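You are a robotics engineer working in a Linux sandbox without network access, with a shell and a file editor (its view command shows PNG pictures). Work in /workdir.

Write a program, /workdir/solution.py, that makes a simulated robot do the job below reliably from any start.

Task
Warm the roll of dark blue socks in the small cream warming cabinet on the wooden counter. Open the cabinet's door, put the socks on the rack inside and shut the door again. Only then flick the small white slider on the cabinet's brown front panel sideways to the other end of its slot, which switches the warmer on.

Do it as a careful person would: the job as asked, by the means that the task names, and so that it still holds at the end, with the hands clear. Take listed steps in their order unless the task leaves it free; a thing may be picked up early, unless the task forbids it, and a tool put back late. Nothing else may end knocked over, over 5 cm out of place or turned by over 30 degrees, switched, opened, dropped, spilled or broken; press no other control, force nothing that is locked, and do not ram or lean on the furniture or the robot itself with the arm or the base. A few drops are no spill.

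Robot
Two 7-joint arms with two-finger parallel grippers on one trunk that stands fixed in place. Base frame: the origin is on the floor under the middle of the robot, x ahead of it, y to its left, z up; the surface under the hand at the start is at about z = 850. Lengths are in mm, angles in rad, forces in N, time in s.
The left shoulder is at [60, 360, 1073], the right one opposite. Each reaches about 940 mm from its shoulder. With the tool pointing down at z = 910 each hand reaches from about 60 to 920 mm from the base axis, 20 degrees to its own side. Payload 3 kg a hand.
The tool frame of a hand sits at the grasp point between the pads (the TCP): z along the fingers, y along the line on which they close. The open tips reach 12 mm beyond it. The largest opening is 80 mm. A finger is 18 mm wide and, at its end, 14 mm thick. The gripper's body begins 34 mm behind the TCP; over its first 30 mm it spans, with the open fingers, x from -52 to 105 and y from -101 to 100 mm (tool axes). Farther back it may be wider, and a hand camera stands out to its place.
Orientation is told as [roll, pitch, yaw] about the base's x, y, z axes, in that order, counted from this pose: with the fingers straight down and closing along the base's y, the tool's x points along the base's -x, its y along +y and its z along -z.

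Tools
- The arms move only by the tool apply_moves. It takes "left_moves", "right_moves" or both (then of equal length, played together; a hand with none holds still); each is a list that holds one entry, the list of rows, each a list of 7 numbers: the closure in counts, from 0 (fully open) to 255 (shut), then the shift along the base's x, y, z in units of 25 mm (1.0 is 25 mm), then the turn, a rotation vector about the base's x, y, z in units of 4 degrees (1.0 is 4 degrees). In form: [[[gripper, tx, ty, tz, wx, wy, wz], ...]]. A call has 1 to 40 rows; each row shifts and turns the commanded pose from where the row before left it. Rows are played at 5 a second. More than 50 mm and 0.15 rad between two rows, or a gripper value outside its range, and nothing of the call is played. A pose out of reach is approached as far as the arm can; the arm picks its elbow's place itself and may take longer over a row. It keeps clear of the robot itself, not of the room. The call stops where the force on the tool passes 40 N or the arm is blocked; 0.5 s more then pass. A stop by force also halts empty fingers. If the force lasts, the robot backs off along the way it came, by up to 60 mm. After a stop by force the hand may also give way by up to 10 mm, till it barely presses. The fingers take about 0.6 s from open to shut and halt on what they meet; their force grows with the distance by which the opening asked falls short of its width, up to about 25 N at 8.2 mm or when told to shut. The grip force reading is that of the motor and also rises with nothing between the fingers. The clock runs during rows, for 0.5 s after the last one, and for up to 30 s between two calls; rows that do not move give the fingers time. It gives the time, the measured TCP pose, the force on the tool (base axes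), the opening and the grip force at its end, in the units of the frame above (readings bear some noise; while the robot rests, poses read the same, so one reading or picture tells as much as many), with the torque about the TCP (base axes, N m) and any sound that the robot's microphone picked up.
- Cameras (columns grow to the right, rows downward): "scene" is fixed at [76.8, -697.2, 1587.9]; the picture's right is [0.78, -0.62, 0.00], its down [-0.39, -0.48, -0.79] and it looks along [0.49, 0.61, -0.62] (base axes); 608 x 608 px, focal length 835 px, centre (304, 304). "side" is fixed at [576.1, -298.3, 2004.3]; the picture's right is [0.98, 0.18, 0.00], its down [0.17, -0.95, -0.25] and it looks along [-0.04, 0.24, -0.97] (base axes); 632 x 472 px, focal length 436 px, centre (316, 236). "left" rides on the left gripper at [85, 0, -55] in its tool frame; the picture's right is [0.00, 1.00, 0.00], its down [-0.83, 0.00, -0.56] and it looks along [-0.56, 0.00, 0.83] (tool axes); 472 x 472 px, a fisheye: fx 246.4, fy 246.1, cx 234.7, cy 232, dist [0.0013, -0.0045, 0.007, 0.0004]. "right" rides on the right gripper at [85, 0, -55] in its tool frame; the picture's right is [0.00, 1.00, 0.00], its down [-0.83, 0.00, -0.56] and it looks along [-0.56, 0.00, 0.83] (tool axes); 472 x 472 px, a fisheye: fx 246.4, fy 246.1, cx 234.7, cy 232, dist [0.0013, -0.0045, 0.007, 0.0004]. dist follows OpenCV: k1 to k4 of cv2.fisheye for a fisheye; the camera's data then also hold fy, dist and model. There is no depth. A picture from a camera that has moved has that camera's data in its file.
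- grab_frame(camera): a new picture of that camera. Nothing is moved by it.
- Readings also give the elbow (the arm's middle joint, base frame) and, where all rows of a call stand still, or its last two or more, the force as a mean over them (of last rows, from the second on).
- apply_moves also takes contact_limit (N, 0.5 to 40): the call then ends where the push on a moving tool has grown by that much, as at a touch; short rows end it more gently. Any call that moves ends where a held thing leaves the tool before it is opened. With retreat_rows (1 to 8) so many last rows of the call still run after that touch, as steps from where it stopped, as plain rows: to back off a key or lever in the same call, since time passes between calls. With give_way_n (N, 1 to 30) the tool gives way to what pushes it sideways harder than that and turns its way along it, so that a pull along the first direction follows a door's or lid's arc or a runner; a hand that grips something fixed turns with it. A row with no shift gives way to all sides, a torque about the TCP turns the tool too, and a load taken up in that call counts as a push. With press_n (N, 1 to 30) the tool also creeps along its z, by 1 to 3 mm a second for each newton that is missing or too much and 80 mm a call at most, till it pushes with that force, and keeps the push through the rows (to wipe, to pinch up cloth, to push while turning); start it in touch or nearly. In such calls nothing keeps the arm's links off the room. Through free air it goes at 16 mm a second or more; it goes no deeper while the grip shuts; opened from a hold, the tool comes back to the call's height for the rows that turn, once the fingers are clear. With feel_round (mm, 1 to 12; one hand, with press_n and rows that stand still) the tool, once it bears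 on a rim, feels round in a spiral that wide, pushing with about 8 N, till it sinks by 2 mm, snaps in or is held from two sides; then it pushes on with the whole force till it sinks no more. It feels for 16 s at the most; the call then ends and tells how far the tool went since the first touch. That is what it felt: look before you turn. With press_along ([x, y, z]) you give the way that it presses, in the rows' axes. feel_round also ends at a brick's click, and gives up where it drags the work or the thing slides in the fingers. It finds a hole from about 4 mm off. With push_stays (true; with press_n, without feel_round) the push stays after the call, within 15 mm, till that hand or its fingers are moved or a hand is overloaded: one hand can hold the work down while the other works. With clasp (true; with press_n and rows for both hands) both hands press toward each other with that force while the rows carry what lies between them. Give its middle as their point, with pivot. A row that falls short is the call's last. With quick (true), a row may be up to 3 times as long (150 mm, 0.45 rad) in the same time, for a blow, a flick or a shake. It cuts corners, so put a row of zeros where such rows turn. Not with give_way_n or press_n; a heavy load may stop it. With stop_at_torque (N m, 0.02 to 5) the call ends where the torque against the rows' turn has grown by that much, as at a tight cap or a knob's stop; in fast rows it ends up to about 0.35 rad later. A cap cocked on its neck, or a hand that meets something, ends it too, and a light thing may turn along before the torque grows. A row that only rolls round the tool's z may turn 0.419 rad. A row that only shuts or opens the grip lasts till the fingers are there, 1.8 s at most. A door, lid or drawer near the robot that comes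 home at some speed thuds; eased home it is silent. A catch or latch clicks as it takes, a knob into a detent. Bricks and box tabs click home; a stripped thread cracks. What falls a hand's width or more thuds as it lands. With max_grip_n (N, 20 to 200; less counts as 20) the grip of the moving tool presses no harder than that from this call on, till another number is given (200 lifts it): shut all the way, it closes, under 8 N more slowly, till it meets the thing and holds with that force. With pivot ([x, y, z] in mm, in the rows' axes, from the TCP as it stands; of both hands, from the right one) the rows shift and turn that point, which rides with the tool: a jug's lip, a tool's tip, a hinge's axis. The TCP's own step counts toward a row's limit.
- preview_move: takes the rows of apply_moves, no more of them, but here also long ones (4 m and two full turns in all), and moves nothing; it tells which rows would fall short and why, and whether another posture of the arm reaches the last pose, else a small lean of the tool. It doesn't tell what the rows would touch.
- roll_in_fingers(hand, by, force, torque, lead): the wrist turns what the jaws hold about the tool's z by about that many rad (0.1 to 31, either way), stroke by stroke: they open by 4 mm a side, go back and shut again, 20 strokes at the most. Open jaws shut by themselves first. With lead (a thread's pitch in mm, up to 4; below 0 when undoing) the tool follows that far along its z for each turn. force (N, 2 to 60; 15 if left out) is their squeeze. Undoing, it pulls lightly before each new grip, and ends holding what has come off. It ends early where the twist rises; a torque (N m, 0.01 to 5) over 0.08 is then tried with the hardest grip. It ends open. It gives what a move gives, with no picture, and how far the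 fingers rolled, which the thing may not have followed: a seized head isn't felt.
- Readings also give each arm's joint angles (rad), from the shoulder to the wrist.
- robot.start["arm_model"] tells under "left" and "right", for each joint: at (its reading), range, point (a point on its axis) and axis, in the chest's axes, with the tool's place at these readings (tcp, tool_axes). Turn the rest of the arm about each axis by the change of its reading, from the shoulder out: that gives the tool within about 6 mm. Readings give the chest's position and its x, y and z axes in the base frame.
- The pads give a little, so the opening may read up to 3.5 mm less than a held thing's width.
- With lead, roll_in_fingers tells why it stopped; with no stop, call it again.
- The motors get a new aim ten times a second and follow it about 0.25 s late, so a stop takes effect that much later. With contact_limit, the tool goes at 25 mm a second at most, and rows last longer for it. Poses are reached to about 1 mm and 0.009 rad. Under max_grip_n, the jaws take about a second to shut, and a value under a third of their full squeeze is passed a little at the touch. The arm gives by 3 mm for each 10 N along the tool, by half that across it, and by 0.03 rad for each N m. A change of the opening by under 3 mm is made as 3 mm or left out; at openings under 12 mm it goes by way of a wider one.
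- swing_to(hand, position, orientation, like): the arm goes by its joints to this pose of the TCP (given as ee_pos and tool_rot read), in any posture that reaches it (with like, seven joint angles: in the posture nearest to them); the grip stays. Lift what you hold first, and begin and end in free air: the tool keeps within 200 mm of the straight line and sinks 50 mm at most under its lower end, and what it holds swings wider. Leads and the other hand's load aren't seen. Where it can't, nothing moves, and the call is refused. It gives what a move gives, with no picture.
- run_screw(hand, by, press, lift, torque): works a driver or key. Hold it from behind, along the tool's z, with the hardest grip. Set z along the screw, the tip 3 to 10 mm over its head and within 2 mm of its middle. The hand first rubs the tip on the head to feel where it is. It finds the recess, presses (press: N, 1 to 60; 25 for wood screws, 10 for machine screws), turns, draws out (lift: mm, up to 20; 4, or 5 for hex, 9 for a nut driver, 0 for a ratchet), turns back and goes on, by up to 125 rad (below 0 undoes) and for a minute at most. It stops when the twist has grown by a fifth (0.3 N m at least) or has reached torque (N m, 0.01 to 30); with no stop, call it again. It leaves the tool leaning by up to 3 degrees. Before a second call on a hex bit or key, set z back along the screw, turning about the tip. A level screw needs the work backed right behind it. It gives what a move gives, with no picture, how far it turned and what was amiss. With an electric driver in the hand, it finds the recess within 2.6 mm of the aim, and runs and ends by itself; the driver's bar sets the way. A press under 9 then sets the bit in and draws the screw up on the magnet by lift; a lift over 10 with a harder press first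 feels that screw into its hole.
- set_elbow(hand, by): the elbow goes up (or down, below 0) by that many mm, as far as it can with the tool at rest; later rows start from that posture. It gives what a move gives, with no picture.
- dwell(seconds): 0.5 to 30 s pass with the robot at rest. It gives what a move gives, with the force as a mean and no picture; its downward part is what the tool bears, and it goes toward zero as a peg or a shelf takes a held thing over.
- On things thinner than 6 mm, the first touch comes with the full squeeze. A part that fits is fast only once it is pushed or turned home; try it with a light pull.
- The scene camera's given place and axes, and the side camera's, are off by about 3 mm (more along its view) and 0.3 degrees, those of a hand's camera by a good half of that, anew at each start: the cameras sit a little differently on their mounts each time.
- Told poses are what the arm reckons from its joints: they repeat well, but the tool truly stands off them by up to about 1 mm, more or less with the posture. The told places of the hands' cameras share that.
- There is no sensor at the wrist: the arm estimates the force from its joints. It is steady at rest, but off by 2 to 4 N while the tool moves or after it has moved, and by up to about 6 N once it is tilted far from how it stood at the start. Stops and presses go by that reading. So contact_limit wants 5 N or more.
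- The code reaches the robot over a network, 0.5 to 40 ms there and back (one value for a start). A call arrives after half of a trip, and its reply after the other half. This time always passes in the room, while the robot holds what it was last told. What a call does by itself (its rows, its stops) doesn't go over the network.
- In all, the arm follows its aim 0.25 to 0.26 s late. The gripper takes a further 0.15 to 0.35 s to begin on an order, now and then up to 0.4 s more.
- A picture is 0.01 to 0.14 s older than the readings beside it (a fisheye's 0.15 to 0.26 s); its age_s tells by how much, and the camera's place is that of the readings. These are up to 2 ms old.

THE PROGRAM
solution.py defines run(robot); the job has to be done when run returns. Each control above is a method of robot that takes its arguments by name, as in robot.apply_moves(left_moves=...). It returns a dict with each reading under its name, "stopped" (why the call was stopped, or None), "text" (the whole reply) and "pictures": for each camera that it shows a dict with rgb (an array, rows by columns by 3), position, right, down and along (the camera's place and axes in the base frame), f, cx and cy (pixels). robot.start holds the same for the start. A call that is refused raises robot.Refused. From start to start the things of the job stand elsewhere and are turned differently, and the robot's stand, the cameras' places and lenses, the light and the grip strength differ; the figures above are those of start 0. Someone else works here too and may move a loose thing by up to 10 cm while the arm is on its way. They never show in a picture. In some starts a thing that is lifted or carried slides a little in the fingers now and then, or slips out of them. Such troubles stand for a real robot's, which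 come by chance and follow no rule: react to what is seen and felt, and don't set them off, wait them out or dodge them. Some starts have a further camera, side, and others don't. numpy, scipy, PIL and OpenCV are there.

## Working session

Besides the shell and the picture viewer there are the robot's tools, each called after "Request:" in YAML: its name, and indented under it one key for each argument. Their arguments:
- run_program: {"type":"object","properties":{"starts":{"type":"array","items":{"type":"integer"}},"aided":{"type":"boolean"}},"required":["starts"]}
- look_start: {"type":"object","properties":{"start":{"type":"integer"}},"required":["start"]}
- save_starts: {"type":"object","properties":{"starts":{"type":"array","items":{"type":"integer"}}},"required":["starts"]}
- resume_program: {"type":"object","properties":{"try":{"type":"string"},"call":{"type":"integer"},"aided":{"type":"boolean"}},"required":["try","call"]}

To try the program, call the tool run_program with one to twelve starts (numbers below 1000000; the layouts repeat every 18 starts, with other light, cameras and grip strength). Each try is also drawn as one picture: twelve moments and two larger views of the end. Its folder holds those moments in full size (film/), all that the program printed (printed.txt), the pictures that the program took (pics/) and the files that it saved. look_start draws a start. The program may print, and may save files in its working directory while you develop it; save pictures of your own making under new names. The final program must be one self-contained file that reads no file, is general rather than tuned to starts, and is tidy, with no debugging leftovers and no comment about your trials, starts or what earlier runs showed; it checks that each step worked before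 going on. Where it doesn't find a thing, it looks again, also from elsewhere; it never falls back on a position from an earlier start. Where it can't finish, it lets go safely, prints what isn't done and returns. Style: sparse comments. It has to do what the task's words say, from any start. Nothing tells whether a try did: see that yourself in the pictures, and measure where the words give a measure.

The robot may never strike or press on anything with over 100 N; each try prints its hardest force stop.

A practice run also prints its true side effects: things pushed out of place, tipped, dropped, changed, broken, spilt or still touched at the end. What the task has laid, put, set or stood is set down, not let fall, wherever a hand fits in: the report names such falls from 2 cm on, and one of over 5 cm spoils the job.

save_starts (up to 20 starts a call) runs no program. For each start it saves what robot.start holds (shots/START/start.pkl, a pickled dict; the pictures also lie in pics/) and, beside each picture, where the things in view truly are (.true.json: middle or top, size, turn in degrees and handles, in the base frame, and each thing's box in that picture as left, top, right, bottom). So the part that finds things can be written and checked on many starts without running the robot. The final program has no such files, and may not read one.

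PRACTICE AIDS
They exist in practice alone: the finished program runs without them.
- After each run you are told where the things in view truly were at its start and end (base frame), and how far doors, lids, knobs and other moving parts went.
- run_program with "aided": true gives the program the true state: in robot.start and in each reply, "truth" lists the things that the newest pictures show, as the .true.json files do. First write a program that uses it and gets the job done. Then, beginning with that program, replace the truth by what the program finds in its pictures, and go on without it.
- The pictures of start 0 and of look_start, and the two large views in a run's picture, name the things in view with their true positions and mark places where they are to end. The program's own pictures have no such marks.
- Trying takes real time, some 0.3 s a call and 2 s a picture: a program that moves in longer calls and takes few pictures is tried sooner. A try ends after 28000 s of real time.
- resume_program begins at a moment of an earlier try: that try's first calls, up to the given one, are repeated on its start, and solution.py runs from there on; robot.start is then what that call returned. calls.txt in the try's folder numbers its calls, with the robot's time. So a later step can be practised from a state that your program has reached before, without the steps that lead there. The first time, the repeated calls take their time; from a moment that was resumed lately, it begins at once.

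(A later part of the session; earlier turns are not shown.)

```bash
cd /workdir && cat src/i_job.py
```

```text
class Unfinished(Exception):
    """A step of the job could not be done."""


RESTS = np.array([(turn, lean, 0, elbow, 0, wrist, 0) for turn in (0.2, -0.25, -0.7, -1.15)
                  for lean, elbow, wrist in ((-0.5, 2.2, 1.4), (-0.9, 2.5, 1.5))])
SEARCH_SPOTS = [(-30, -500, SOCKS_Z), (30, -150, SOCKS_Z), (-60, -330, SOCKS_Z), (0, -700, SOCKS_Z)]


def other(hand):
    return HANDS[hand == HANDS[0]]


class Job:
    def __init__(self, robot):
        self.body, self.rng = Body(robot), np.random.default_rng(0)
        self.cabinet, self.door, self.socks, self.loaded = None, 0.0, None, False
        self.tried = []

    # Planning and getting about

    def room(self, hand, alone=False, socks_box=SOCKS_BOX):
        body = self.body
        loose = [(self.socks, socks_box)] if self.socks and socks_box and not self.loaded else []
        other_arm = None if alone else body.spheres(other(hand))
        return Room(body.arms[hand], self.cabinet, other_arm, loose, self.door > 0.5, body.bumps[hand])

    def choose(self, options, make_path, touch=None, tries=3000):
        """The best plan of the nearer hand, or of the other one if that does better; None if there is none."""
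        body, best = self.body, None
        places = np.array([pose[0] for pose in make_path(options[0])])
        for hand in sorted(HANDS, key=lambda hand: 2 * np.linalg.norm(body.arms[hand].points[0] - places.mean(0))
                           + np.linalg.norm(body.pose(hand)[0] - places[0])):
            room, now = self.room(hand, True, None if touch == "socks" else SOCKS_BOX), body.joints(hand)
            plans = search(room, hand, options, make_path, now, self.rng, touch, tries)
            for plan, earlier in itertools.product(plans, self.tried):
                if earlier.hand == hand and np.linalg.norm(earlier.joints[0] - plan.joints[0]) < 0.4:
                    plan.quality *= 0.8
            plan = max(plans, key=lambda plan: plan.quality - 0.03 * np.linalg.norm(plan.joints[0] - now), default=None)
            if plan and (best is None or plan.quality > best.quality + 0.05):
                best = plan
            if best and best.quality > 0.65:
                break
        print('PLAN', touch, best and (best.hand, best.option, round(float(best.quality), 2), str(best.joints[0])))  # DEV
        return best

    def can_follow(self, hand, path, touch):
        room = self.room(hand, socks_box=None if touch == "socks" else SOCKS_BOX)
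        quality = track(room, self.body.joints(hand)[None], [path], np.zeros(1, int), touch)[1][0]
        print('FOLLOW', round(quality, 2))  # DEV
        return quality > 0

    def travel(self, hand, goal, socks_box=SOCKS_BOX):
        for margin, turns in ((42, 400), (28, 1000), (18, 1200)):
            way = route(self.room(hand, socks_box=socks_box), self.body.joints(hand), goal,
                        self.body.opening(hand), self.door, self.rng, margin, turns)
            print('ROUTE', hand, margin, way and len(way))  # DEV
            if way and self.body.swing(hand, way):
                return True
        return False

    def rest(self, hand, plan=None):
        """Take the arm to a resting posture, or leave it where it is if it is well out of the plan's way."""
        body = self.body
        arm, busy, now = body.arms[hand], body.arms[other(hand)], body.joints(hand)
        postures, room = np.vstack([now, RESTS]), self.room(hand, alone=True)
        doors = {self.door} | {pose[3] for pose in (plan.path if plan else ())}
        gaps = np.min([room.clearance(postures, 80, door) for door in doors], 0)
        if plan and gaps[0] > room.clearance(now, 80, self.door)[0] - 1:
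            gaps[0] = np.inf
        sweep = busy.spheres(plan.joints, 80) if plan else body.spheres(other(hand))
        spheres = arm.spheres(postures, 80)
        apart = np.min([Room.apart(spheres, arm.radii, pose[None], busy.radii) for pose in sweep], 0)
        merit = np.minimum(2.5 * gaps, apart).clip(max=140) - 8 * np.linalg.norm(postures - now, axis=1)
        if not plan and np.linalg.norm(body.pose(hand)[0] - self.cabinet.to_base(HANDLE)) < 350:
            merit[0] = 0
        print('REST', hand, merit.round())  # DEV
        return any(k == 0 or self.travel(hand, postures[k]) for k in np.argsort(-merit)[:3] if merit[k] > 10)

    def take_up(self, plan, socks_box=SOCKS_BOX):
        """Clear the way and bring the plan's hand to its first pose."""
        if plan is None:
            return False
        self.tried.append(plan)
        if not self.rest(other(plan.hand), plan):
            return False
        if abs(self.body.opening(plan.hand) - plan.path[0][2]) > 3:
            self.body.jaws(plan.hand, plan.path[0][2])
        return self.travel(plan.hand, plan.joints[0], socks_box)

    def stand_clear(self):
        """Let go of whatever is held, the socks once they are set down, and rest both arms."""
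        body = self.body
        for hand in HANDS:
            if body.closure[hand] == 255:
                if body.grips(hand, 20, 72):
                    body.shift(hand, -45 * UP, stride=4, contact_limit=6)
                body.jaws(hand, min(80, body.opening(hand) + 30))
                body.draw_back(hand, 60)
        for hand in HANDS if self.cabinet else ():
            self.rest(hand)

    # Finding things

    def outlooks(self, targets):
        """Views from where the cameras are, and then with a hand's camera aimed at each target in turn."""
        yield self.body.look()
        for target in targets:
            if self.take_up(self.choose(LOOKOUTS, lambda option: lookout_path(self.cabinet, self.door, target, option),
                                        tries=800)):
                yield self.body.look()

    def locate(self, views):
        cabinet = find_cabinet(views, locate_cabinet(views), 80)
        if cabinet:
            self.cabinet = cabinet
            self.see_socks(views)
        return bool(cabinet)

    def survey(self):
        body = self.body
        views = body.views(body.robot.start["pictures"].values())
        if self.locate(views):
            return
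        for shift, turn in (((-90, 0, 30), 0), ((0, 0, 0), 45), ((0, 0, 0), -90)):
            for hand in HANDS:
                place, axes = body.commanded[hand]
                body.move(hand, [(place + shift, turn_z(rad(turn)) @ axes)], contact_limit=10)
            views = body.look()
            if self.locate(views):
                return
        raise Unfinished("the cabinet was not found")

    def refit(self, views):
        """Correct the shut cabinet's place from new views; False if they don't bear it out."""
        cabinet = find_cabinet(views, [self.cabinet], 22)
        self.cabinet = cabinet or self.cabinet
        return bool(cabinet)

    def see_door(self):
        for views in self.outlooks([self.cabinet.from_base(self.cabinet.swung(self.door).to_base(HANDLE))] * 2):
            door = find_door(views, self.cabinet)
            if door is None and self.door == 0 and self.locate(views):
                door = 0.0
            print('DOOR', door and np.degrees(door))  # DEV
            if door is not None:
                self.door = door if door > rad(1.2) else 0.0
                return
        raise Unfinished("the door could not be seen")

    def see_socks(self, views, share_needed=0.6):
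        socks, share = find_socks(views, self.cabinet)
        report_socks(self, socks, share)  # DEV
        if share < share_needed:
            return False
        self.socks = socks.like(self.socks) if self.socks else socks
        return True

    def seek_socks(self):
        last_seen = [self.cabinet.from_base(self.socks.middle)] if self.socks else []
        if not any(self.see_socks(views) for views in self.outlooks(last_seen + SEARCH_SPOTS)):
            raise Unfinished("the socks were not found")

    # The door

    def door_plan(self, ends):
        plans = []
        for end in ends:
            plan = self.choose(door_grasps(self.door, end),
                               lambda option: door_path(self.cabinet, self.door, end, option), "handle")
            if plan and plan.quality > 0.4:
                return plan
            plans += [plan] if plan else []
        return max(plans, key=lambda plan: plan.quality, default=None)

    def lead_door(self, hand, poses):
        """Take the gripped handle through the poses, giving way to any strain toward or away from the hinge."""
        body, offset = self.body, np.zeros(3)
        for first in range(0, len(poses), 3):
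            place = body.commanded[hand][0]
            outward = (place - self.cabinet.origin) * (1, 1, 0) / np.hypot(*HANDLE[:2])
            offset += outward * (outward @ (body.pose(hand)[0] - place))
            eased = [(place + offset, axes) for place, axes, *_ in poses[first:first + 3]]
            if not (body.move(hand, eased, contact_limit=18) and body.grips(hand, 6, 15)):
                return False
        return True

    def press_home(self, hand, pose, way, depths):
        """Ease on beyond the pose until something clicks or stands firm; False if neither is felt."""
        body, clicks, idle = self.body, self.body.clicks, self.body.force(hand)
        for depth in depths:
            free = body.move(hand, [(pose[0] + depth * way, pose[1])], stride=4)
            if body.clicks > clicks or not free or (idle - body.force(hand)) @ way > 31:
                return True
        return False

    def swing_door(self, ends):
        """Swing the door by its handle to the first of these angles that an arm can reach; True if that was felt."""
        body, plan = self.body, self.door_plan(ends)
        if not self.take_up(plan) or (self.door == 0 and not self.refit(body.look())):
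            return False
        hand, end, done = plan.hand, plan.path[-1][3], False
        path = door_path(self.cabinet, self.door, end, plan.option)
        if not self.can_follow(hand, path, "handle") or not body.move(hand, path[:1]):
            return False
        if body.move(hand, path[1:3], contact_limit=10):
            body.jaws(hand, 0)
            if body.grips(hand, 6, 15):
                if end > 0:
                    done = body.move(hand, path[3:4], stride=4) and self.lead_door(hand, path[4:-3])
                elif self.lead_door(hand, path[3:-4]):
                    home = body.commanded[hand][0] + path[-4][0] - path[-5][0], path[-4][1]
                    done = self.press_home(hand, home, self.cabinet.axes[:, 0], (-8, -4, *range(-1, 18, 2)))
                x, y, _ = self.cabinet.from_base(body.pose(hand)[0])
                self.door = max(0.0, wrap(np.arctan2(HANDLE[1], HANDLE[0]) - np.arctan2(y, x)))
            body.jaws(hand, 34)
        body.draw_back(hand, 60)
        return done

    def open_door(self):
        for _ in range(5):
            if self.swing_door(rad((90, 80, 72))):
                return
            self.see_door()
            if self.door > rad(70):
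                return
        raise Unfinished("the door could not be opened")

    def shut_door(self):
        for _ in range(5):
            pressed_home = self.swing_door([0.0])
            self.see_door()
            if pressed_home and self.door == 0:
                return
        raise Unfinished("the door could not be shut")

    # The socks

    def socks_inside(self):
        ends = self.cabinet.from_base(self.socks.middle + np.outer((-1, 1), ROLL_HALF * self.socks.along))
        side = ROLL_RADIUS * np.sqrt(max(0.0, 1 - (self.socks.along @ self.cabinet.axes[:, 0]) ** 2))
        return self.socks.foot > RACK_Z - 10 and ends[:, 0].min() - side > 22 and -295 < ends[:, 1].mean() < -10

    def socks_plan(self):
        """A plan to load the socks, or else to shift them to a spot from which that goes well, and its path maker."""
        def load_from(socks):
            return self.choose(LOADS, lambda option: load_path(self.cabinet, self.door, socks, option), "socks")

        plan, make_path = load_from(self.socks), lambda option: load_path(self.cabinet, self.door, self.socks, option)
        best = (plan.quality if plan else 0, plan, make_path)
        for spot in STAGING_SPOTS:
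            if best[0] > 0.45:
                break
            staged = Socks(*self.cabinet.to_base((*spot[:2], SOCKS_Z)), self.cabinet.yaw + spot[2])
            later = load_from(staged)
            if later and later.quality - 0.1 > best[0]:
                def make_path(option, spot=spot):
                    return shift_path(self.cabinet, self.door, self.socks, spot, option)
                plan = self.choose(SHIFTS, make_path, "socks")
                if plan and min(plan.quality, later.quality) - 0.1 > best[0]:
                    best = (min(plan.quality, later.quality) - 0.1, plan, make_path)
        return best[1:]

    def close_in(self, plan, make_path):
        """Bring the open fingers round the roll, looking again on the way. Gives the path as corrected, or None."""
        body, hand, path = self.body, plan.hand, None
        for first, last, allowed in ((HOVER, ABOVE, 35), (ABOVE, GRASP, 15)):
            before, views = self.socks, body.look(hand)
            if (not (self.see_socks(views) or before.still_in(views[0]))
                    or np.linalg.norm(self.socks.middle - before.middle) > allowed
                    or abs(wrap(self.socks.yaw - before.yaw)) > rad(allowed)):
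                break
            corrected = make_path(plan.option)
            if not self.can_follow(hand, corrected[first:], "socks"):
                break
            path = corrected
            if not body.move(hand, path[first:last + 1], contact_limit=8):
                break
        else:
            if self.socks.still_in(body.look(hand)[0]):
                return path
        if path:
            body.move(hand, [path[HOVER]])
        return None

    def move_socks(self, plan, make_path):
        """Carry the roll along the plan's path. If anything goes amiss, set it down and draw back."""
        body, hand = self.body, plan.hand
        path = self.close_in(plan, make_path)
        if not path:
            return
        self.tried.clear()
        body.jaws(hand, 0)
        for first, last, options in ((LIFTED, LIFTED, {"stride": 10}), (LIFTED + 1, HALFWAY, {"stride": 10}),
                                     (HALFWAY + 1, OVER, {"contact_limit": 10})):
            if not (body.grips(hand, 20, 72) and body.move(hand, path[first:last + 1], **options)):
                return self.back_out(hand, path)
            body.look(hand)  # DEV
        body.move(hand, [path[DOWN]], stride=4, contact_limit=6)
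        body.jaws(hand, 80)
        body.move(hand, path[DOWN + 2:], contact_limit=12)

    def back_out(self, hand, path):
        body = self.body
        place, holding = body.pose(hand)[0], body.grips(hand, 20, 72)
        passed = int(np.argmin([np.linalg.norm(pose[0] - place) for pose in path[LIFTED:OVER + 1]])) + LIFTED
        print('BACK OUT', holding, passed)  # DEV
        if not holding:
            body.jaws(hand, 80)
        if passed > HALFWAY and self.cabinet.from_base(place)[0] > LANE + 15:
            body.move(hand, path[HALFWAY:passed][::-1], contact_limit=12)
        if holding:
            depth = body.pose(hand)[0][2] - path[GRASP][0][2] + self.socks.foot - COUNTER_Z
            body.shift(hand, -depth * UP, stride=4, contact_limit=6)
            body.jaws(hand, 80)
        way = body.commanded[hand][1] @ path[GRASP][1].T @ (path[HOVER][0] - path[GRASP][0])
        body.shift(hand, way * (1 if holding or passed == LIFTED else 0.7), contact_limit=12)

    def rake_socks(self):
        """Draw the roll out of a place where it can't be gripped. False if there is no way to."""
        body, stroke = self.body, rake_stroke(self.cabinet, self.socks)
        if np.linalg.norm(stroke) < 25:
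            return False
        plan = self.choose(RAKES, lambda option: rake_path(self.cabinet, self.door, self.socks, stroke, option), "socks")
        if not self.take_up(plan):
            return False
        hand, before = plan.hand, self.socks
        self.see_socks(body.look(hand))
        path = rake_path(self.cabinet, self.door, self.socks, stroke, plan.option)
        if np.linalg.norm(self.socks.middle - before.middle) < 25 and self.can_follow(hand, path, "socks"):
            if body.move(hand, path[:2], contact_limit=8):
                body.move(hand, path[2:3], stride=3, contact_limit=8)
                body.shift(hand, stroke, stride=4, contact_limit=14)
                body.shift(hand, 22 * UP, stride=4)
            body.shift(hand, path[-1][0] - path[-2][0], contact_limit=12)
        return True

    def load_socks(self):
        for _ in range(20):
            self.seek_socks()
            if self.socks_inside():
                self.loaded = True
                return
            plan, make_path = self.socks_plan()
            if (plan is None or plan.quality < 0.3) and self.rake_socks():
                continue
            if self.take_up(plan, SOCKS_AREA):
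                self.move_socks(plan, make_path)
        raise Unfinished("the socks could not be put on the rack")

    # The slider

    def see_knob(self, hand):
        """Where the knob stands in its slot, read against the cabinet as the hand's own camera shows it."""
        views = self.body.look(hand)
        cabinet = find_cabinet(views, [self.cabinet], 22)
        knob = find_knob(views[0], cabinet) if cabinet else None
        print('KNOB', knob)  # DEV
        return knob

    def switch_on(self):
        body, goal = self.body, None
        for _ in range(5):
            plan = self.choose(FLICKS, lambda option: slider_path(self.cabinet, *SLIDER_ENDS, option), "slider", 1000)
            knob = self.see_knob(plan.hand) if self.take_up(plan) and self.refit(body.look()) else None
            if knob is None:
                continue
            hand = plan.hand
            goal = goal or max(SLIDER_ENDS, key=lambda end: abs(end - knob))
            if abs(knob - goal) > 3:
                path = slider_path(self.cabinet, knob, goal, plan.option)
                if not self.can_follow(hand, path, "slider") or not body.move(hand, path[:1]):
                    continue
                if body.move(hand, path[1:3], contact_limit=8):
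                    way = np.sign(goal - knob) * self.cabinet.axes[:, 1]
                    self.press_home(hand, path[3], way, (-11, -7, -3, 0, 2, 4, 6, 8))
                    body.move(hand, [(path[3][0] - 6 * way, path[3][1])])
                body.draw_back(hand, 60)
                knob = self.see_knob(hand)
            if knob is not None and abs(knob - goal) <= 3:
                return
        raise Unfinished("the slider could not be moved")


def run(robot):
    job = Job(robot)
    note_truth(robot.start)  # DEV
    steps = [("find the cabinet", job.survey), ("open the door", job.open_door),
             ("put the socks on the rack", job.load_socks), ("shut the door", job.shut_door),
             ("switch the warmer on", job.switch_on)]
    try:
        while steps:
            print('STEP', steps[0][0])  # DEV
            steps[0][1]()
            steps.pop(0)
            job.tried.clear()
        print("Done: the socks are on the rack, the door is shut and the warmer is on.")
    except (Unfinished, robot.Refused) as trouble:
        print(f"Stopped: {trouble}. Not done: {', '.join(name for name, _ in steps)}.")
    job.stand_clear()
```

```bash
cd /workdir && cat src/d_paths.py src/h_body.py
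```

```text
def door_path(cabinet, start, end, option):
    """Come up to the handle, swing the door while the bar turns in the jaws, and draw back."""
    slant_from, slant_to, tilt, camera_up = option
    path = []
    for share in np.linspace(0, 1, 14):
        angle = start + share * (end - start)
        door = cabinet.swung(angle)
        axes = aim(door.yaw + rad(slant_from + share * (slant_to - slant_from)), rad(tilt), camera_up)
        path.append((door.to_base(HANDLE), axes, 12, angle))
    (first, first_axes, *_), (last, last_axes, *_) = path[0], path[-1]
    return ([(first - back * first_axes[:, 2], first_axes, 34, start) for back in (65, 30, 0)] + path[1:]
            + [(last - back * last_axes[:, 2], last_axes, 34, end) for back in (0, 25, 55)])


def door_grasps(start, end):
    slants = [range(-30, 21 if angle < rad(25) else 61, 10) for angle in (start, end)]
    return list(itertools.product(*slants, (48, 60, 72, 85), (False, True)))


# Parts of a path that moves the socks.
HOVER, ABOVE, GRASP, LIFTED, HALFWAY, OVER, DOWN = 0, 1, 3, 4, 13, 20, 21


def carry(cabinet, door, socks, stops, back, axes):
    """Tool poses that take the roll, gripped back from its middle, through the stops.

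    A stop is x, y, the height of the roll's foot over the counter, and its heading, in the cabinet frame.
    """
    stops, counts = np.array(stops, float), (1, 4, 5, 7, 1)
    line = [stops[0]] + [s for a, b, n in zip(stops, stops[1:], counts) for s in np.linspace(a, b, n + 1)[1:]]
    heading = turn_z(cabinet.yaw + stops[0, 3])
    along = socks.along @ heading
    grip = (socks.middle[2] - socks.foot + 3) * UP - back * along * np.sign(along[0]) * (abs(along[0]) > 0.5)
    turns = [turn_z(cabinet.yaw + stop[3]) for stop in line]
    return [(cabinet.to_base((x, y, COUNTER_Z + lift)) + turn @ grip, turn @ axes, 56, door)
            for (x, y, lift, _), turn in zip(line, turns)]


def approach(pose, way):
    return [(pose[0] + share * way, pose[1], 80, pose[3]) for share in (1, 0.6, 0.3, 0)]


def load_path(cabinet, door, socks, option):
    """Take the roll by one end with the hand low behind it, and lay it on the rack."""
    reverse, heading, mouth_x, mouth_y, rack_x, rack_y = option
    x, y, _ = cabinet.from_base(socks.middle)
    yaw, heading = wrap(socks.yaw - cabinet.yaw + np.pi * reverse), rad(heading)
    on_rack = RACK_Z - COUNTER_Z
    high = on_rack + 12
    stops = [(x, y, socks.foot - COUNTER_Z, yaw), (x, y, high, yaw),
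             (mouth_x, min(y, mouth_y), high, (yaw + heading) / 2), (mouth_x, mouth_y, high, heading),
             (rack_x, rack_y, high, heading), (rack_x, rack_y, on_rack, heading)]
    path = carry(cabinet, door, socks, stops, 26, aim(0, rad(52), True))
    out = [(place, axes, 80, door) for place, axes, *_ in (path[-1], *path[-2:-10:-1])]
    way = 55 * UP - 60 * path[0][1][:, 2] if x < 15 else 20 * UP - 110 * turn_z(cabinet.yaw + yaw)[:, 0]
    return approach(path[0], way) + path[1:] + out


LOADS = list(itertools.product((0, 1), (-12, 0, 12, 24), (LANE, LANE + 20), (-160, -190, -220), (110,), (-140, -155)))


def shift_path(cabinet, door, socks, spot, option):
    """Take the roll from above and set it down on the spot (x, y, heading in the cabinet frame)."""
    reverse, half_turns, tilt, lean = option
    x, y, _ = cabinet.from_base(socks.middle)
    yaw, foot = wrap(socks.yaw - cabinet.yaw + np.pi * reverse), socks.foot - COUNTER_Z
    heading = yaw + wrap(spot[2] - yaw, np.pi)
    heading -= np.pi * half_turns * np.sign(heading - yaw)
    stops = [(x, y, foot, yaw), (x, y, foot + 15, yaw), (LANE, y, foot + 15, yaw + 0.2 * (heading - yaw)),
             (LANE, (y + spot[1]) / 2, 15, yaw + 0.6 * (heading - yaw)), (*spot[:2], 15, heading),
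             (*spot[:2], 0, heading)]
    path = carry(cabinet, door, socks, stops, 0.4 * tilt, aim(0, rad(tilt), lean=rad(lean)))
    return (approach(path[0], -120 * path[0][1][:, 2]) + path[1:]
            + approach(path[-1], -100 * path[-1][1][:, 2])[::-1])


SHIFTS = list(itertools.product((0, 1), (0, 1), (-20, 0, 20), (-12, 0, 12)))
STAGING_SPOTS = ((LANE, -260, rad(10)), (LANE, -190, 0.0), (LANE, -340, rad(35)), (LANE, -450, rad(70)))


def rake_stroke(cabinet, socks):
    """The stroke that draws the roll toward an open place, or farther onto the rack (base frame)."""
    x, y, _ = cabinet.from_base(socks.middle)
    if socks.foot > RACK_Z - 10:
        goal = (100, np.clip(y, -190, -120))
    else:
        goal = (min(x, -70), min(y, -510 if y < PANEL_BOX[0][1] else -190))
    stroke = cabinet.axes @ (goal[0] - x, goal[1] - y, 0)
    return stroke * 55 / max(55, np.linalg.norm(stroke))


def rake_path(cabinet, door, socks, stroke, option):
    """Press the fingertips on top of the roll and draw it along."""
    heading, tilt, camera_up = option
    axes = aim(cabinet.yaw + rad(heading), rad(tilt), camera_up)
    top = socks.middle + (ROLL_RADIUS + 15) * UP - 6 * stroke / np.linalg.norm(stroke)
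    back = 25 * UP - 45 * axes[:, 2]
    stops = (back, 12 * UP, -11 * UP, stroke / 2 - 11 * UP, stroke - 11 * UP, stroke + 15 * UP, stroke + back)
    return [(top + stop, axes, 14, door) for stop in stops]


RAKES = list(itertools.product(range(-90, 121, 15), (20, 35, 50, 65), (False, True)))


def slider_path(cabinet, knob, goal, option):
    """Put the open fingers round the knob, push it sideways to the goal, and draw back."""
    slant, tilt, camera_up = option
    axes = aim(cabinet.yaw + rad(slant), rad(tilt), camera_up)
    reach = 12 * np.sin(rad(tilt)) + 9 * np.cos(rad(tilt)) + 30 * abs(np.sin(rad(slant)))
    start = np.array([-4 - reach, knob, SLIDER_Z + 4 * np.cos(rad(tilt))])
    end = start + (0, goal - knob + np.sign(goal - knob) * (30 - KNOB_WIDTH) / 2, 0)
    back = cabinet.axes.T @ axes[:, 2]
    stops = [start - 60 * back, start - 25 * back, start, end, end - 25 * back, end - 60 * back]
    return [(cabinet.to_base(stop), axes, 30, 0.0) for stop in stops]


FLICKS = list(itertools.product((-5, 0, 5), (62, 72, 80, 88), (False, True)))


def lookout_path(cabinet, door, target, option):
    """A single pose whose hand camera is aimed at the target (cabinet frame)."""
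    heading, dip, distance, camera_up = option
    axes = aim(cabinet.yaw + rad(heading), rad(90 - dip + (34 if camera_up else -34)), camera_up)
    eye = cabinet.to_base(target) - distance * axes @ HAND_CAMERA_ALONG
    return [(eye - axes @ HAND_CAMERA, axes, 80, door)]


LOOKOUTS = list(itertools.product((-30, 0, 30), (35, 55), (300, 400), (False, True)))


class Body:
    """The robot's controls in terms of poses and postures."""

    def __init__(self, robot):
        self.robot, self.state = robot, robot.start
        self.arms = {hand: Arm(robot.start, hand) for hand in HANDS}
        self.closure, self.clicks, self.bumps = dict.fromkeys(HANDS, 0), 0, {hand: [] for hand in HANDS}
        self.commanded = {hand: self.pose(hand) for hand in HANDS}

    def pose(self, hand):
        axes = Rotation.from_euler("xyz", self.state[hand + "_tool_rot"]).as_matrix() @ TOOL_DOWN
        return np.array(self.state[hand + "_ee_pos"], float), axes

    def joints(self, hand):
        return np.array(self.state[hand + "_joint angles"], float)

    def force(self, hand):
        return np.array(self.state[hand + "_contact_force"], float)

    def opening(self, hand):
        return float(self.state[hand + "_opening"])

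    def grips(self, hand, least, most):
        return least < self.opening(hand) < most and self.state[hand + "_gripper_force"] > 4

    def spheres(self, hand):
        return self.arms[hand].spheres(self.joints(hand), self.opening(hand))

    def play(self, hand, rows, **options):
        self.state = self.robot.apply_moves(**{hand + "_moves": [np.array(rows, float).tolist()]}, **options)
        trace(self, hand, 'play%d' % len(rows))  # DEV
        self.clicks += "click" in self.state["text"]
        if self.state["stopped"]:
            self.commanded[hand] = self.pose(hand)
        return not self.state["stopped"]

    def jaws(self, hand, opening):
        self.closure[hand] = round(255 * (1 - opening / 80))
        for _ in range(2):
            if self.play(hand, [[self.closure[hand], 0, 0, 0, 0, 0, 0]] * 3):
                break

    def move(self, hand, poses, stride=20.0, **options):
        """Go through the poses; True if the last one was reached without a stop."""
        place, axes = self.commanded[hand]
        rows, reached = [], []
        for next_place, next_axes, *_ in poses:
            shift, turn = next_place - place, rotation_between(axes, next_axes)
            count = int(max(np.linalg.norm(shift), 250 * np.linalg.norm(turn)) / stride) + 1
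            rows += [[self.closure[hand], *(shift / count / 25), *(turn / count / rad(4))]] * count
            reached += [(place + share * shift, Rotation.from_rotvec(share * turn).as_matrix() @ axes)
                        for share in np.arange(1, count + 1) / count]
            place, axes = next_place, next_axes
        for first in range(0, len(rows), 40):
            if not self.play(hand, rows[first:first + 40], **options):
                return False
            self.commanded[hand] = place, axes = reached[first:first + 40][-1]
            now, now_axes = self.pose(hand)
            if np.linalg.norm(now - place) > 14 or np.linalg.norm(rotation_between(now_axes, axes)) > 0.15:
                self.commanded[hand] = now, now_axes
                return False
        return True

    def shift(self, hand, by, **options):
        place, axes = self.commanded[hand]
        return self.move(hand, [(place + by, axes)], **options)

    def draw_back(self, hand, distance):
        return self.shift(hand, -distance * self.commanded[hand][1][:, 2])

    def swing_to(self, hand, joints):
        place, axes = self.arms[hand].pose(joints)
        orientation = Rotation.from_matrix(axes[0] @ TOOL_DOWN).as_euler("xyz")
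        before = self.joints(hand)  # DEV
        try:
            self.state = self.robot.swing_to(hand=hand, position=place[0].tolist(),
                                             orientation=orientation.tolist(), like=joints.tolist())
        except self.robot.Refused as refusal:
            print('REFUSED', refusal, joints.round(2))  # DEV
            return False
        trace(self, hand, 'swing %.2f %d' % (np.abs(self.joints(hand) - joints).max(), self.stray(hand, joints)))  # DEV
        print(' SW', hand, *before.round(3), *joints.round(3), *self.joints(hand))  # DEV
        self.commanded[hand] = self.pose(hand)
        return not self.state["stopped"]

    def stray(self, hand, joints):
        """How far the arm's links are from where the posture has them."""
        arm = self.arms[hand]
        offsets = arm.spheres(joints, self.opening(hand)) - self.spheres(hand)
        return np.linalg.norm(offsets[0, arm.link_of >= 3], axis=1).max()

    def swing(self, hand, way):
        """Take the arm through the postures in short swings. Where one is stopped, note it and go back a step."""
        steps = [way[0]] + [step for a, b in zip(way, way[1:])
                            for step in np.linspace(a, b, int(np.abs(b - a).max() / 0.6) + 2)[1:]]
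        for before, joints in zip(steps, steps[1:]):
            if not self.swing_to(hand, joints):
                print('BUMP', hand, joints, self.joints(hand))  # DEV
                self.bumps[hand].append(joints)
                self.swing_to(hand, before)
                return False
            if self.stray(hand, joints) > 60:
                return False
        return True

    def views(self, pictures):
        centres = np.concatenate([self.spheres(hand)[0] for hand in HANDS])
        radii = np.concatenate([self.arms[hand].radii for hand in HANDS])
        return [View(picture, centres, radii) for picture in pictures]

    def look(self, *cameras):
        """New views from these cameras, or from all."""
        self.state = self.robot.dwell(seconds=0.5)
        pictures = [self.robot.grab_frame(camera=camera)["pictures"][camera]
                    for camera in cameras or self.robot.start["pictures"]]
        keep_look(self, cameras, pictures)  # DEV
        return self.views(pictures)
```

```bash
cd /workdir && cat src/a_geom.py src/b_plan.py src/c_route.py
```

```text
"""Put the blue socks in the warming cabinet, shut its door and switch it on.

Cabinet frame: origin on the floor under the door's hinge, x into the cabinet, y to its left.
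Lengths are in mm. Moves are planned on a sphere model of the arms against a box model of the room.
"""
import itertools

import cv2
import numpy as np
from scipy import ndimage, optimize
from scipy.spatial.transform import Rotation

HANDS = ("left", "right")
UP = np.array([0.0, 0.0, 1.0])
TOOL_DOWN = np.diag([-1.0, 1.0, -1.0])
HAND_CAMERA, HAND_CAMERA_ALONG = np.array([85.0, 0.0, -55.0]), np.array([-0.56, 0.0, 0.83])
rad = np.radians

COUNTER_Z, COUNTER_EDGE, RACK_Z = 850.0, -182.0, 878.0
HANDLE = np.array([-32.4, -271.0, 971.0])
SLIDER_ENDS, SLIDER_Z, KNOB_FRONT, KNOB_WIDTH = (-341.0, -355.0), 960.0, -16.0, 12.0
LANE = -92.0
SOCKS_BOX = ((-46, -30, 850), (46, 30, 909))
SOCKS_AREA = ((-140, -130, 850), (140, 130, 905))
SOCKS_Z, ROLL_RADIUS, ROLL_HALF, ROLL_ROUND = 880.0, 27.5, 43.0, 7.0
DOOR_BOX = ((0, -308, 864), (16, 0, 1078))
HANDLE_BOX = ((-38, -276, 918), (0, -265, 1024))
SLIDER_BOX = ((-16, -363, 950), (0, -333, 970))
COUNTER_BOX = ((COUNTER_EDGE, -2500, 0), (400, 65, COUNTER_Z))
CABINET_BOX = ((17, -388, 850), (268, 2, 1080))
PANEL_BOX = ((0, -388, 850), (268, -308, 1080))
SHELL_BOXES = (((17, -308, 850), (268, 2, RACK_Z)), ((17, -308, 1064), (268, 2, 1080)),
               ((17, -14, 850), (268, 2, 1080)), ((17, -308, 850), (268, -292, 1080)),
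               ((248, -308, 850), (268, 2, 1080)))
SURROUNDINGS = (((350, -2500, 0), (900, 1500, 2500)),  # back wall
                ((-2500, 830, 0), (900, 1500, 2500)),  # side wall
                ((110, -2500, 1325), (400, 160, 2200)),  # shelves
                ((50, 160, 1345), (400, 830, 2200)),  # peg hanger
                ((-2500, 710, 1200), (-700, 830, 1750)),  # first aid cupboard
                ((-2500, 150, 0), (-820, 830, 1080)),  # work table
                ((-170, -2500, 850), (400, -920, 1180)),  # cup and bottles
                ((90, -920, 850), (400, -735, 902)),  # cells
                ((143, -735, 850), (400, -594, 900)))  # charger
STAND_BOXES = (((-250, -510, 0), (180, 510, 745)), ((-400, -60, 0), (-110, 60, 1650)),
               ((-200, -140, 1470), (10, 140, 1650)), ((-1500, -1500, 0), (-200, 1500, 1150)))


def turn_z(angle):
    c, s = np.cos(angle), np.sin(angle)
    return np.array([[c, -s, 0.0], [s, c, 0.0], [0.0, 0.0, 1.0]])


def aim(yaw, tilt, camera_up=False, lean=0.0):
    """Tool axes with the fingers raised by tilt from straight down toward the heading yaw."""
    axes = turn_z(yaw) @ Rotation.from_euler("yx", [-tilt, lean]).as_matrix() @ TOOL_DOWN
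    return axes @ turn_z(np.pi) if camera_up else axes


def rotation_between(start, end):
    return Rotation.from_matrix(end @ np.swapaxes(start, -1, -2)).as_rotvec()


def wrap(angle, period=2 * np.pi):
    return (angle + period / 2) % period - period / 2


def box_distance(points, box):
    low, high = np.array(box, np.float32)
    gap = np.abs(points - (low + high) / 2) - (high - low) / 2
    x, y, z = gap[..., 0], gap[..., 1], gap[..., 2]
    outside = np.sqrt(np.maximum(x, 0) ** 2 + np.maximum(y, 0) ** 2 + np.maximum(z, 0) ** 2)
    return outside + np.minimum(np.maximum(np.maximum(x, y), z), 0)


def rod(start, end, radius, count):
    return [(*p, radius) for p in np.linspace(start, end, count)]


class Frame:
    """A place and a heading on the floor."""

    def __init__(self, x, y, yaw):
        self.origin, self.yaw, self.axes = np.array([x, y, 0.0]), yaw, turn_z(yaw)

    def to_base(self, points):
        return np.asarray(points) @ self.axes.T + self.origin

    def from_base(self, points):
        return (np.asarray(points) - self.origin) @ self.axes

    def swung(self, door_angle):
        return Frame(self.origin[0], self.origin[1], self.yaw - door_angle)


class Arm:
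    """Batched kinematics of one arm, and the spheres that cover it."""

    # Right arm at zero readings, from its shoulder; the left arm is its mirror image.
    LINKS = (rod((0, 0, -290), (0, 0, -200), 85, 2),
             rod((0, 0, -110), (0, -60, 0), 64, 3),
             rod((0, 65, 0), (0, 0, 170), 64, 4),
             [(5, 5, 240, 64)] + rod((82, 20, 316), (82, 60, 316), 58, 2),
             rod((82, -60, 316), (0, 0, 415), 62, 3),
             rod((0, 0, 460), (0, 65, 550), 56, 3) + rod((0, 85, 600), (0, 92, 650), 40, 2)
             + rod((0, 35, 700), (0, 80, 700), 54, 2),
             [(0, -5, 700, 52), (-45, 0, 700, 52)] + rod((-88, 0, 660), (-88, 0, 735), 50, 3))
    HAND = ([(0, 0, -122, 45), (0, 0, -155, 46), (0, -58, -122, 35), (92, 0, -64, 20), (58, 0, -83, 12)]
            + rod((0, -84, -53), (0, 84, -53), 19, 9) + rod((0, -73, -78), (0, 73, -78), 29, 6)
            + rod((-38, -22, -63), (-38, 22, -63), 15, 3) + rod((-38, -22, -90), (-38, 22, -90), 15, 3))
    FINGER = ((0, 6, 3.5, 9), (0, 9, -9, 11), (0, 13, -24, 13))

    def __init__(self, start, hand):
        model, chest = start["arm_model"][hand], np.array(start["chest position"], float)
        axes = np.array(start["chest axes"], float).T
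        self.at = np.array(model["at"])
        self.low, self.high = np.array(model["range"]).T
        self.points = np.array(model["point"]) @ axes.T + chest
        self.axes = np.array(model["axis"]) @ axes.T
        self.axes /= np.linalg.norm(self.axes, axis=1)[:, None]
        self.tcp = axes @ model["tcp"] + chest
        self.tool = Rotation.from_matrix(axes @ np.array(model["tool_axes"]).T).as_matrix()
        self.cross = np.array([np.cross(np.eye(3), axis) for axis in self.axes])
        self.mirror = np.array([1, 1 if hand == "right" else -1, 1])
        turns, shifts = self.chain(np.zeros(7))
        self.links = [(np.array(link)[:, :3] * self.mirror + self.points[0] - shifts[j, 0]) @ turns[j, 0]
                      for j, link in enumerate(self.LINKS)]
        balls = [*self.LINKS, self.HAND, self.FINGER * 2]
        self.radii = np.array([ball[3] for link in balls for ball in link], np.float32)
        self.link_of = np.array([j for j, link in enumerate(balls) for _ in link])

    def chain(self, joints):
        change = (np.atleast_2d(joints) - self.at).T[..., None, None]
        cross = self.cross[:, None]
        steps = np.eye(3) + np.sin(change) * cross + (1 - np.cos(change)) * (cross @ cross)
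        turns, shifts = np.zeros((8, change.shape[1], 3, 3)), np.zeros((8, change.shape[1], 3))
        turns[0] = np.eye(3)
        for j in range(7):
            turns[j + 1] = turns[j] @ steps[j]
            shifts[j + 1] = shifts[j] + (turns[j] - turns[j + 1]) @ self.points[j]
        return turns, shifts

    def pose(self, joints):
        turns, shifts = self.chain(joints)
        return turns[7] @ self.tcp + shifts[7], turns[7] @ self.tool

    def spheres(self, joints, opening):
        turns, shifts = self.chain(joints)
        finger = np.array(self.FINGER)[:, :3] + (0, opening / 2, 0)
        hand = np.vstack([np.array(self.HAND)[:, :3] * self.mirror, finger, finger * (1, -1, 1)])
        parts = [*self.links, hand @ self.tool.T + self.tcp]
        return np.concatenate([part @ turns[j].transpose(0, 2, 1) + shifts[j][:, None]
                               for j, part in enumerate(parts)], 1).astype(np.float32)

    def step(self, joints, place, axes, damping, stride):
        """One least-squares step toward the poses; also the error before it and the Jacobian."""
        turns, shifts = self.chain(joints)
        tcp = turns[7] @ self.tcp + shifts[7]
        spin = np.einsum("jnab,jb->nja", turns[:7], self.axes)
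        pivot = np.einsum("jnab,jb->nja", turns[:7], self.points) + shifts[:7].transpose(1, 0, 2)
        jacobian = np.concatenate([np.cross(spin, tcp[:, None] - pivot) / 300, spin], 2)
        error = np.hstack([(place - tcp) / 300, rotation_between(turns[7] @ self.tool, axes)])
        gram = jacobian.transpose(0, 2, 1) @ jacobian
        change = (jacobian @ np.linalg.solve(gram + damping * np.eye(6), error[..., None]))[..., 0]
        change /= np.maximum(1, np.abs(change).max(1) / stride)[:, None]
        return np.clip(joints + change, self.low, self.high), np.linalg.norm(error, axis=1), gram

    def solve(self, joints, place, axes):
        joints, solved = joints.copy(), np.zeros(len(joints), bool)
        for damping in np.geomspace(0.05, 1e-4, 22):
            busy = np.flatnonzero(~solved)
            if len(busy):
                joints[busy], error, _ = self.step(joints[busy], place[busy], axes[busy], damping, 0.5)
                solved[busy] = error < 2e-3
        return joints, solved

    def limit_margin(self, joints):
        return np.minimum(joints - self.low, self.high - joints).min(-1)


class Room:
    """What one arm has to keep clear of."""

    def __init__(self, arm, cabinet, other_arm, loose, hollow, bumps):
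        self.arm, self.cabinet, self.other_arm, self.loose, self.bumps = arm, cabinet, other_arm, loose, bumps
        self.near = (COUNTER_BOX, PANEL_BOX) + (SHELL_BOXES if hollow else (CABINET_BOX,))
        self.moving = arm.link_of >= 3
        self.hand = arm.link_of[self.moving] >= 7
        self.finger = arm.link_of[self.moving] == 8

    def clearance(self, joints, opening, door, touch=None):
        """The least gap left by each posture. Close work is guided by sight, so then the hand's gaps count double."""
        arm = self.arm
        every = arm.spheres(joints, opening)
        centres, radii = every[:, self.moving], arm.radii[self.moving]
        local = self.cabinet.from_base(centres).astype(np.float32)
        c, s = (f(np.reshape(door, (-1, 1))).astype(np.float32) for f in (np.cos, np.sin))
        x, y, z = local[..., 0], local[..., 1], local[..., 2]
        on_door = np.stack([c * x - s * y, s * x + c * y, z], -1)
        gaps = [box_distance(local, box) for box in self.near] + [box_distance(on_door, DOOR_BOX)]
        for name, points, box in (("handle", on_door, HANDLE_BOX), ("slider", local, SLIDER_BOX)):
            gaps.append(box_distance(points, box) + 100 * (self.finger & (touch == name)))
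        gaps += [box_distance(frame.from_base(centres), box) for frame, box in self.loose]
        gap = np.min(gaps, 0) - radii
        if touch:
            gap = gap * np.where(self.hand, 2, 1) + 20 * (self.finger & (touch != "socks"))
        far = [box_distance(local, box) for box in SURROUNDINGS] + [box_distance(centres, box) for box in STAND_BOXES]
        gap = np.minimum(gap, np.min(far, 0) - radii - 10 * ~self.hand).min(1)
        base, outer = arm.link_of <= 2, arm.link_of >= 6
        gap = np.minimum(gap, self.apart(every[:, outer], arm.radii[outer], every[:, base], arm.radii[base]) - 15)
        forearm, hand = arm.link_of == 5, arm.link_of == 7
        gap = np.minimum(gap, self.apart(every[:, hand][:, 2:], arm.radii[hand][2:],
                                         every[:, forearm], arm.radii[forearm]) + 15)
        if self.other_arm is not None:
            gap = np.minimum(gap, self.apart(centres, radii, self.other_arm, arm.radii) - 35)
        for posture in self.bumps:
            gap = np.minimum(gap, 100 * np.linalg.norm(joints - posture, axis=-1) - 25)
        return gap

    @staticmethod
    def apart(a, a_radii, b, b_radii):
        square = (a ** 2).sum(-1)[..., None] + (b ** 2).sum(-1)[:, None] - 2 * a @ b.transpose(0, 2, 1)
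        return (np.sqrt(np.maximum(square, 0)) - a_radii[:, None] - b_radii).min((1, 2))


class Plan:
    def __init__(self, hand, option, path, joints, quality):
        self.hand, self.option, self.path, self.joints, self.quality = hand, option, path, joints, quality


def track(room, joints, paths, which, touch):
    """Follow paths[which] from the given postures as the controller would, and rate each try.

    A path is a list of (place, axes, opening, door angle). A rating of 1 leaves ample room to
    obstacles, joint limits and singular postures; at 0 one of them is met.
    """
    arm = room.arm
    places, axes, _, doors = (np.array([[point[k] for point in path] for path in paths]) for k in range(4))
    history = np.zeros((len(joints), places.shape[1], 7))
    quality, joints = np.full(len(joints), 1.5), joints.copy()
    for k in range(places.shape[1]):
        live = np.flatnonzero(quality > 0)
        if not len(live):
            break
        now, path = joints[live], which[live]
        for stride in (0.08, 0.12, 0.2, 0.2, 0.2):
            now, error, gram = arm.step(now, places[path, k], axes[path, k], 1e-4, stride)
        agility = np.sqrt(np.maximum(np.linalg.eigvalsh(gram)[:, 0], 0))
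        gap = room.clearance(now, paths[0][k][2], doors[path, k], touch)
        rating = np.min([gap / 25, (arm.limit_margin(now) - 0.03) / 0.25, (agility - 0.06) / 0.14], 0)
        quality[live] = np.minimum(quality[live], np.where(error < 5e-3, rating, -1))
        joints[live] = history[live, k] = now
    return history, quality


def search(room, hand, options, make_path, current, rng, touch, tries):
    """Plans for the options' paths, each from some posture that reaches its start."""
    arm, paths = room.arm, [make_path(option) for option in options]
    which = np.arange(max(tries, len(paths))) % len(paths)
    seeds = rng.uniform(arm.low + 0.3, arm.high - 0.3, (len(which), 7))
    near = rng.random(len(which)) < 0.25
    seeds[near] = np.clip(current + rng.normal(0, 0.4, (near.sum(), 7)), arm.low, arm.high)
    places, axes = (np.array([path[0][k] for path in paths]) for k in (0, 1))
    plans = []
    for _ in range(2):
        joints, solved = arm.solve(seeds, places[which], axes[which])
        which = which[solved]
        history, quality = track(room, joints[solved], paths, which, touch)
        plans += [Plan(hand, options[which[i]], paths[which[i]], history[i], min(quality[i], 1))
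                  for i in np.flatnonzero(quality > 0)]
        best = np.argsort(-quality)[:40].repeat(tries // 160)
        if not len(best):
            break
        which = which[best]
        seeds = np.clip(history[best, 0] + rng.normal(0, 0.3, (len(best), 7)), arm.low, arm.high)
    return plans


def route(room, start, goal, opening, door, rng, margin, turns):
    """Postures that lead from start to goal by straight moves of the joints, or None."""
    ends = np.array([start, goal])
    end_gaps = room.clearance(ends, opening, door)

    def free_share(a, b):
        line = np.linspace(a, b, int(np.abs(b - a).max() / 0.04) + 2)
        away = np.linalg.norm(line[:, None] - ends, axis=2)
        needed = np.minimum(margin, (end_gaps - 4 + 25 * away).min(1))
        blocked = np.flatnonzero(room.clearance(line, opening, door) < needed)
        return 1.0 if not len(blocked) else max(0, blocked[0] - 2) / (len(line) - 1)

    def grow(tree, target):
        near = tree[int(np.argmin([np.linalg.norm(node[-1] - target) for node in tree]))]
        share = free_share(near[-1], target)
        if share == 0:
            return None, False
        tree.append(near + [near[-1] + share * (target - near[-1])])
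        return tree[-1], share == 1

    def tauten(way):
        steps = [way[0]] + [step for a, b in zip(way, way[1:]) for step in np.linspace(a, b, 6)[1:]]
        short = [0]
        while short[-1] < len(steps) - 1:
            short.append(next(k for k in range(len(steps) - 1, short[-1], -1)
                              if k == short[-1] + 1 or free_share(steps[short[-1]], steps[k]) == 1))
        return [steps[k] for k in short]

    if free_share(start, goal) == 1:
        return [start, goal]
    trees, low, high = ([[start]], [[goal]]), room.arm.low + 0.15, room.arm.high - 0.15
    for turn in range(turns):
        side = turn % 2
        around = ends[side] + rng.uniform(0, 0.6) * (ends[1 - side] - ends[side])
        branch, _ = grow(trees[side], np.clip(rng.normal(around, 0.25 + turn / 600), low, high))
        other, joined = grow(trees[1 - side], branch[-1]) if branch else (None, False)
        if joined:
            way = (branch + other[-2::-1])[::1 - 2 * side]
            return tauten(tauten(way)[::-1])[::-1]
    return None
```

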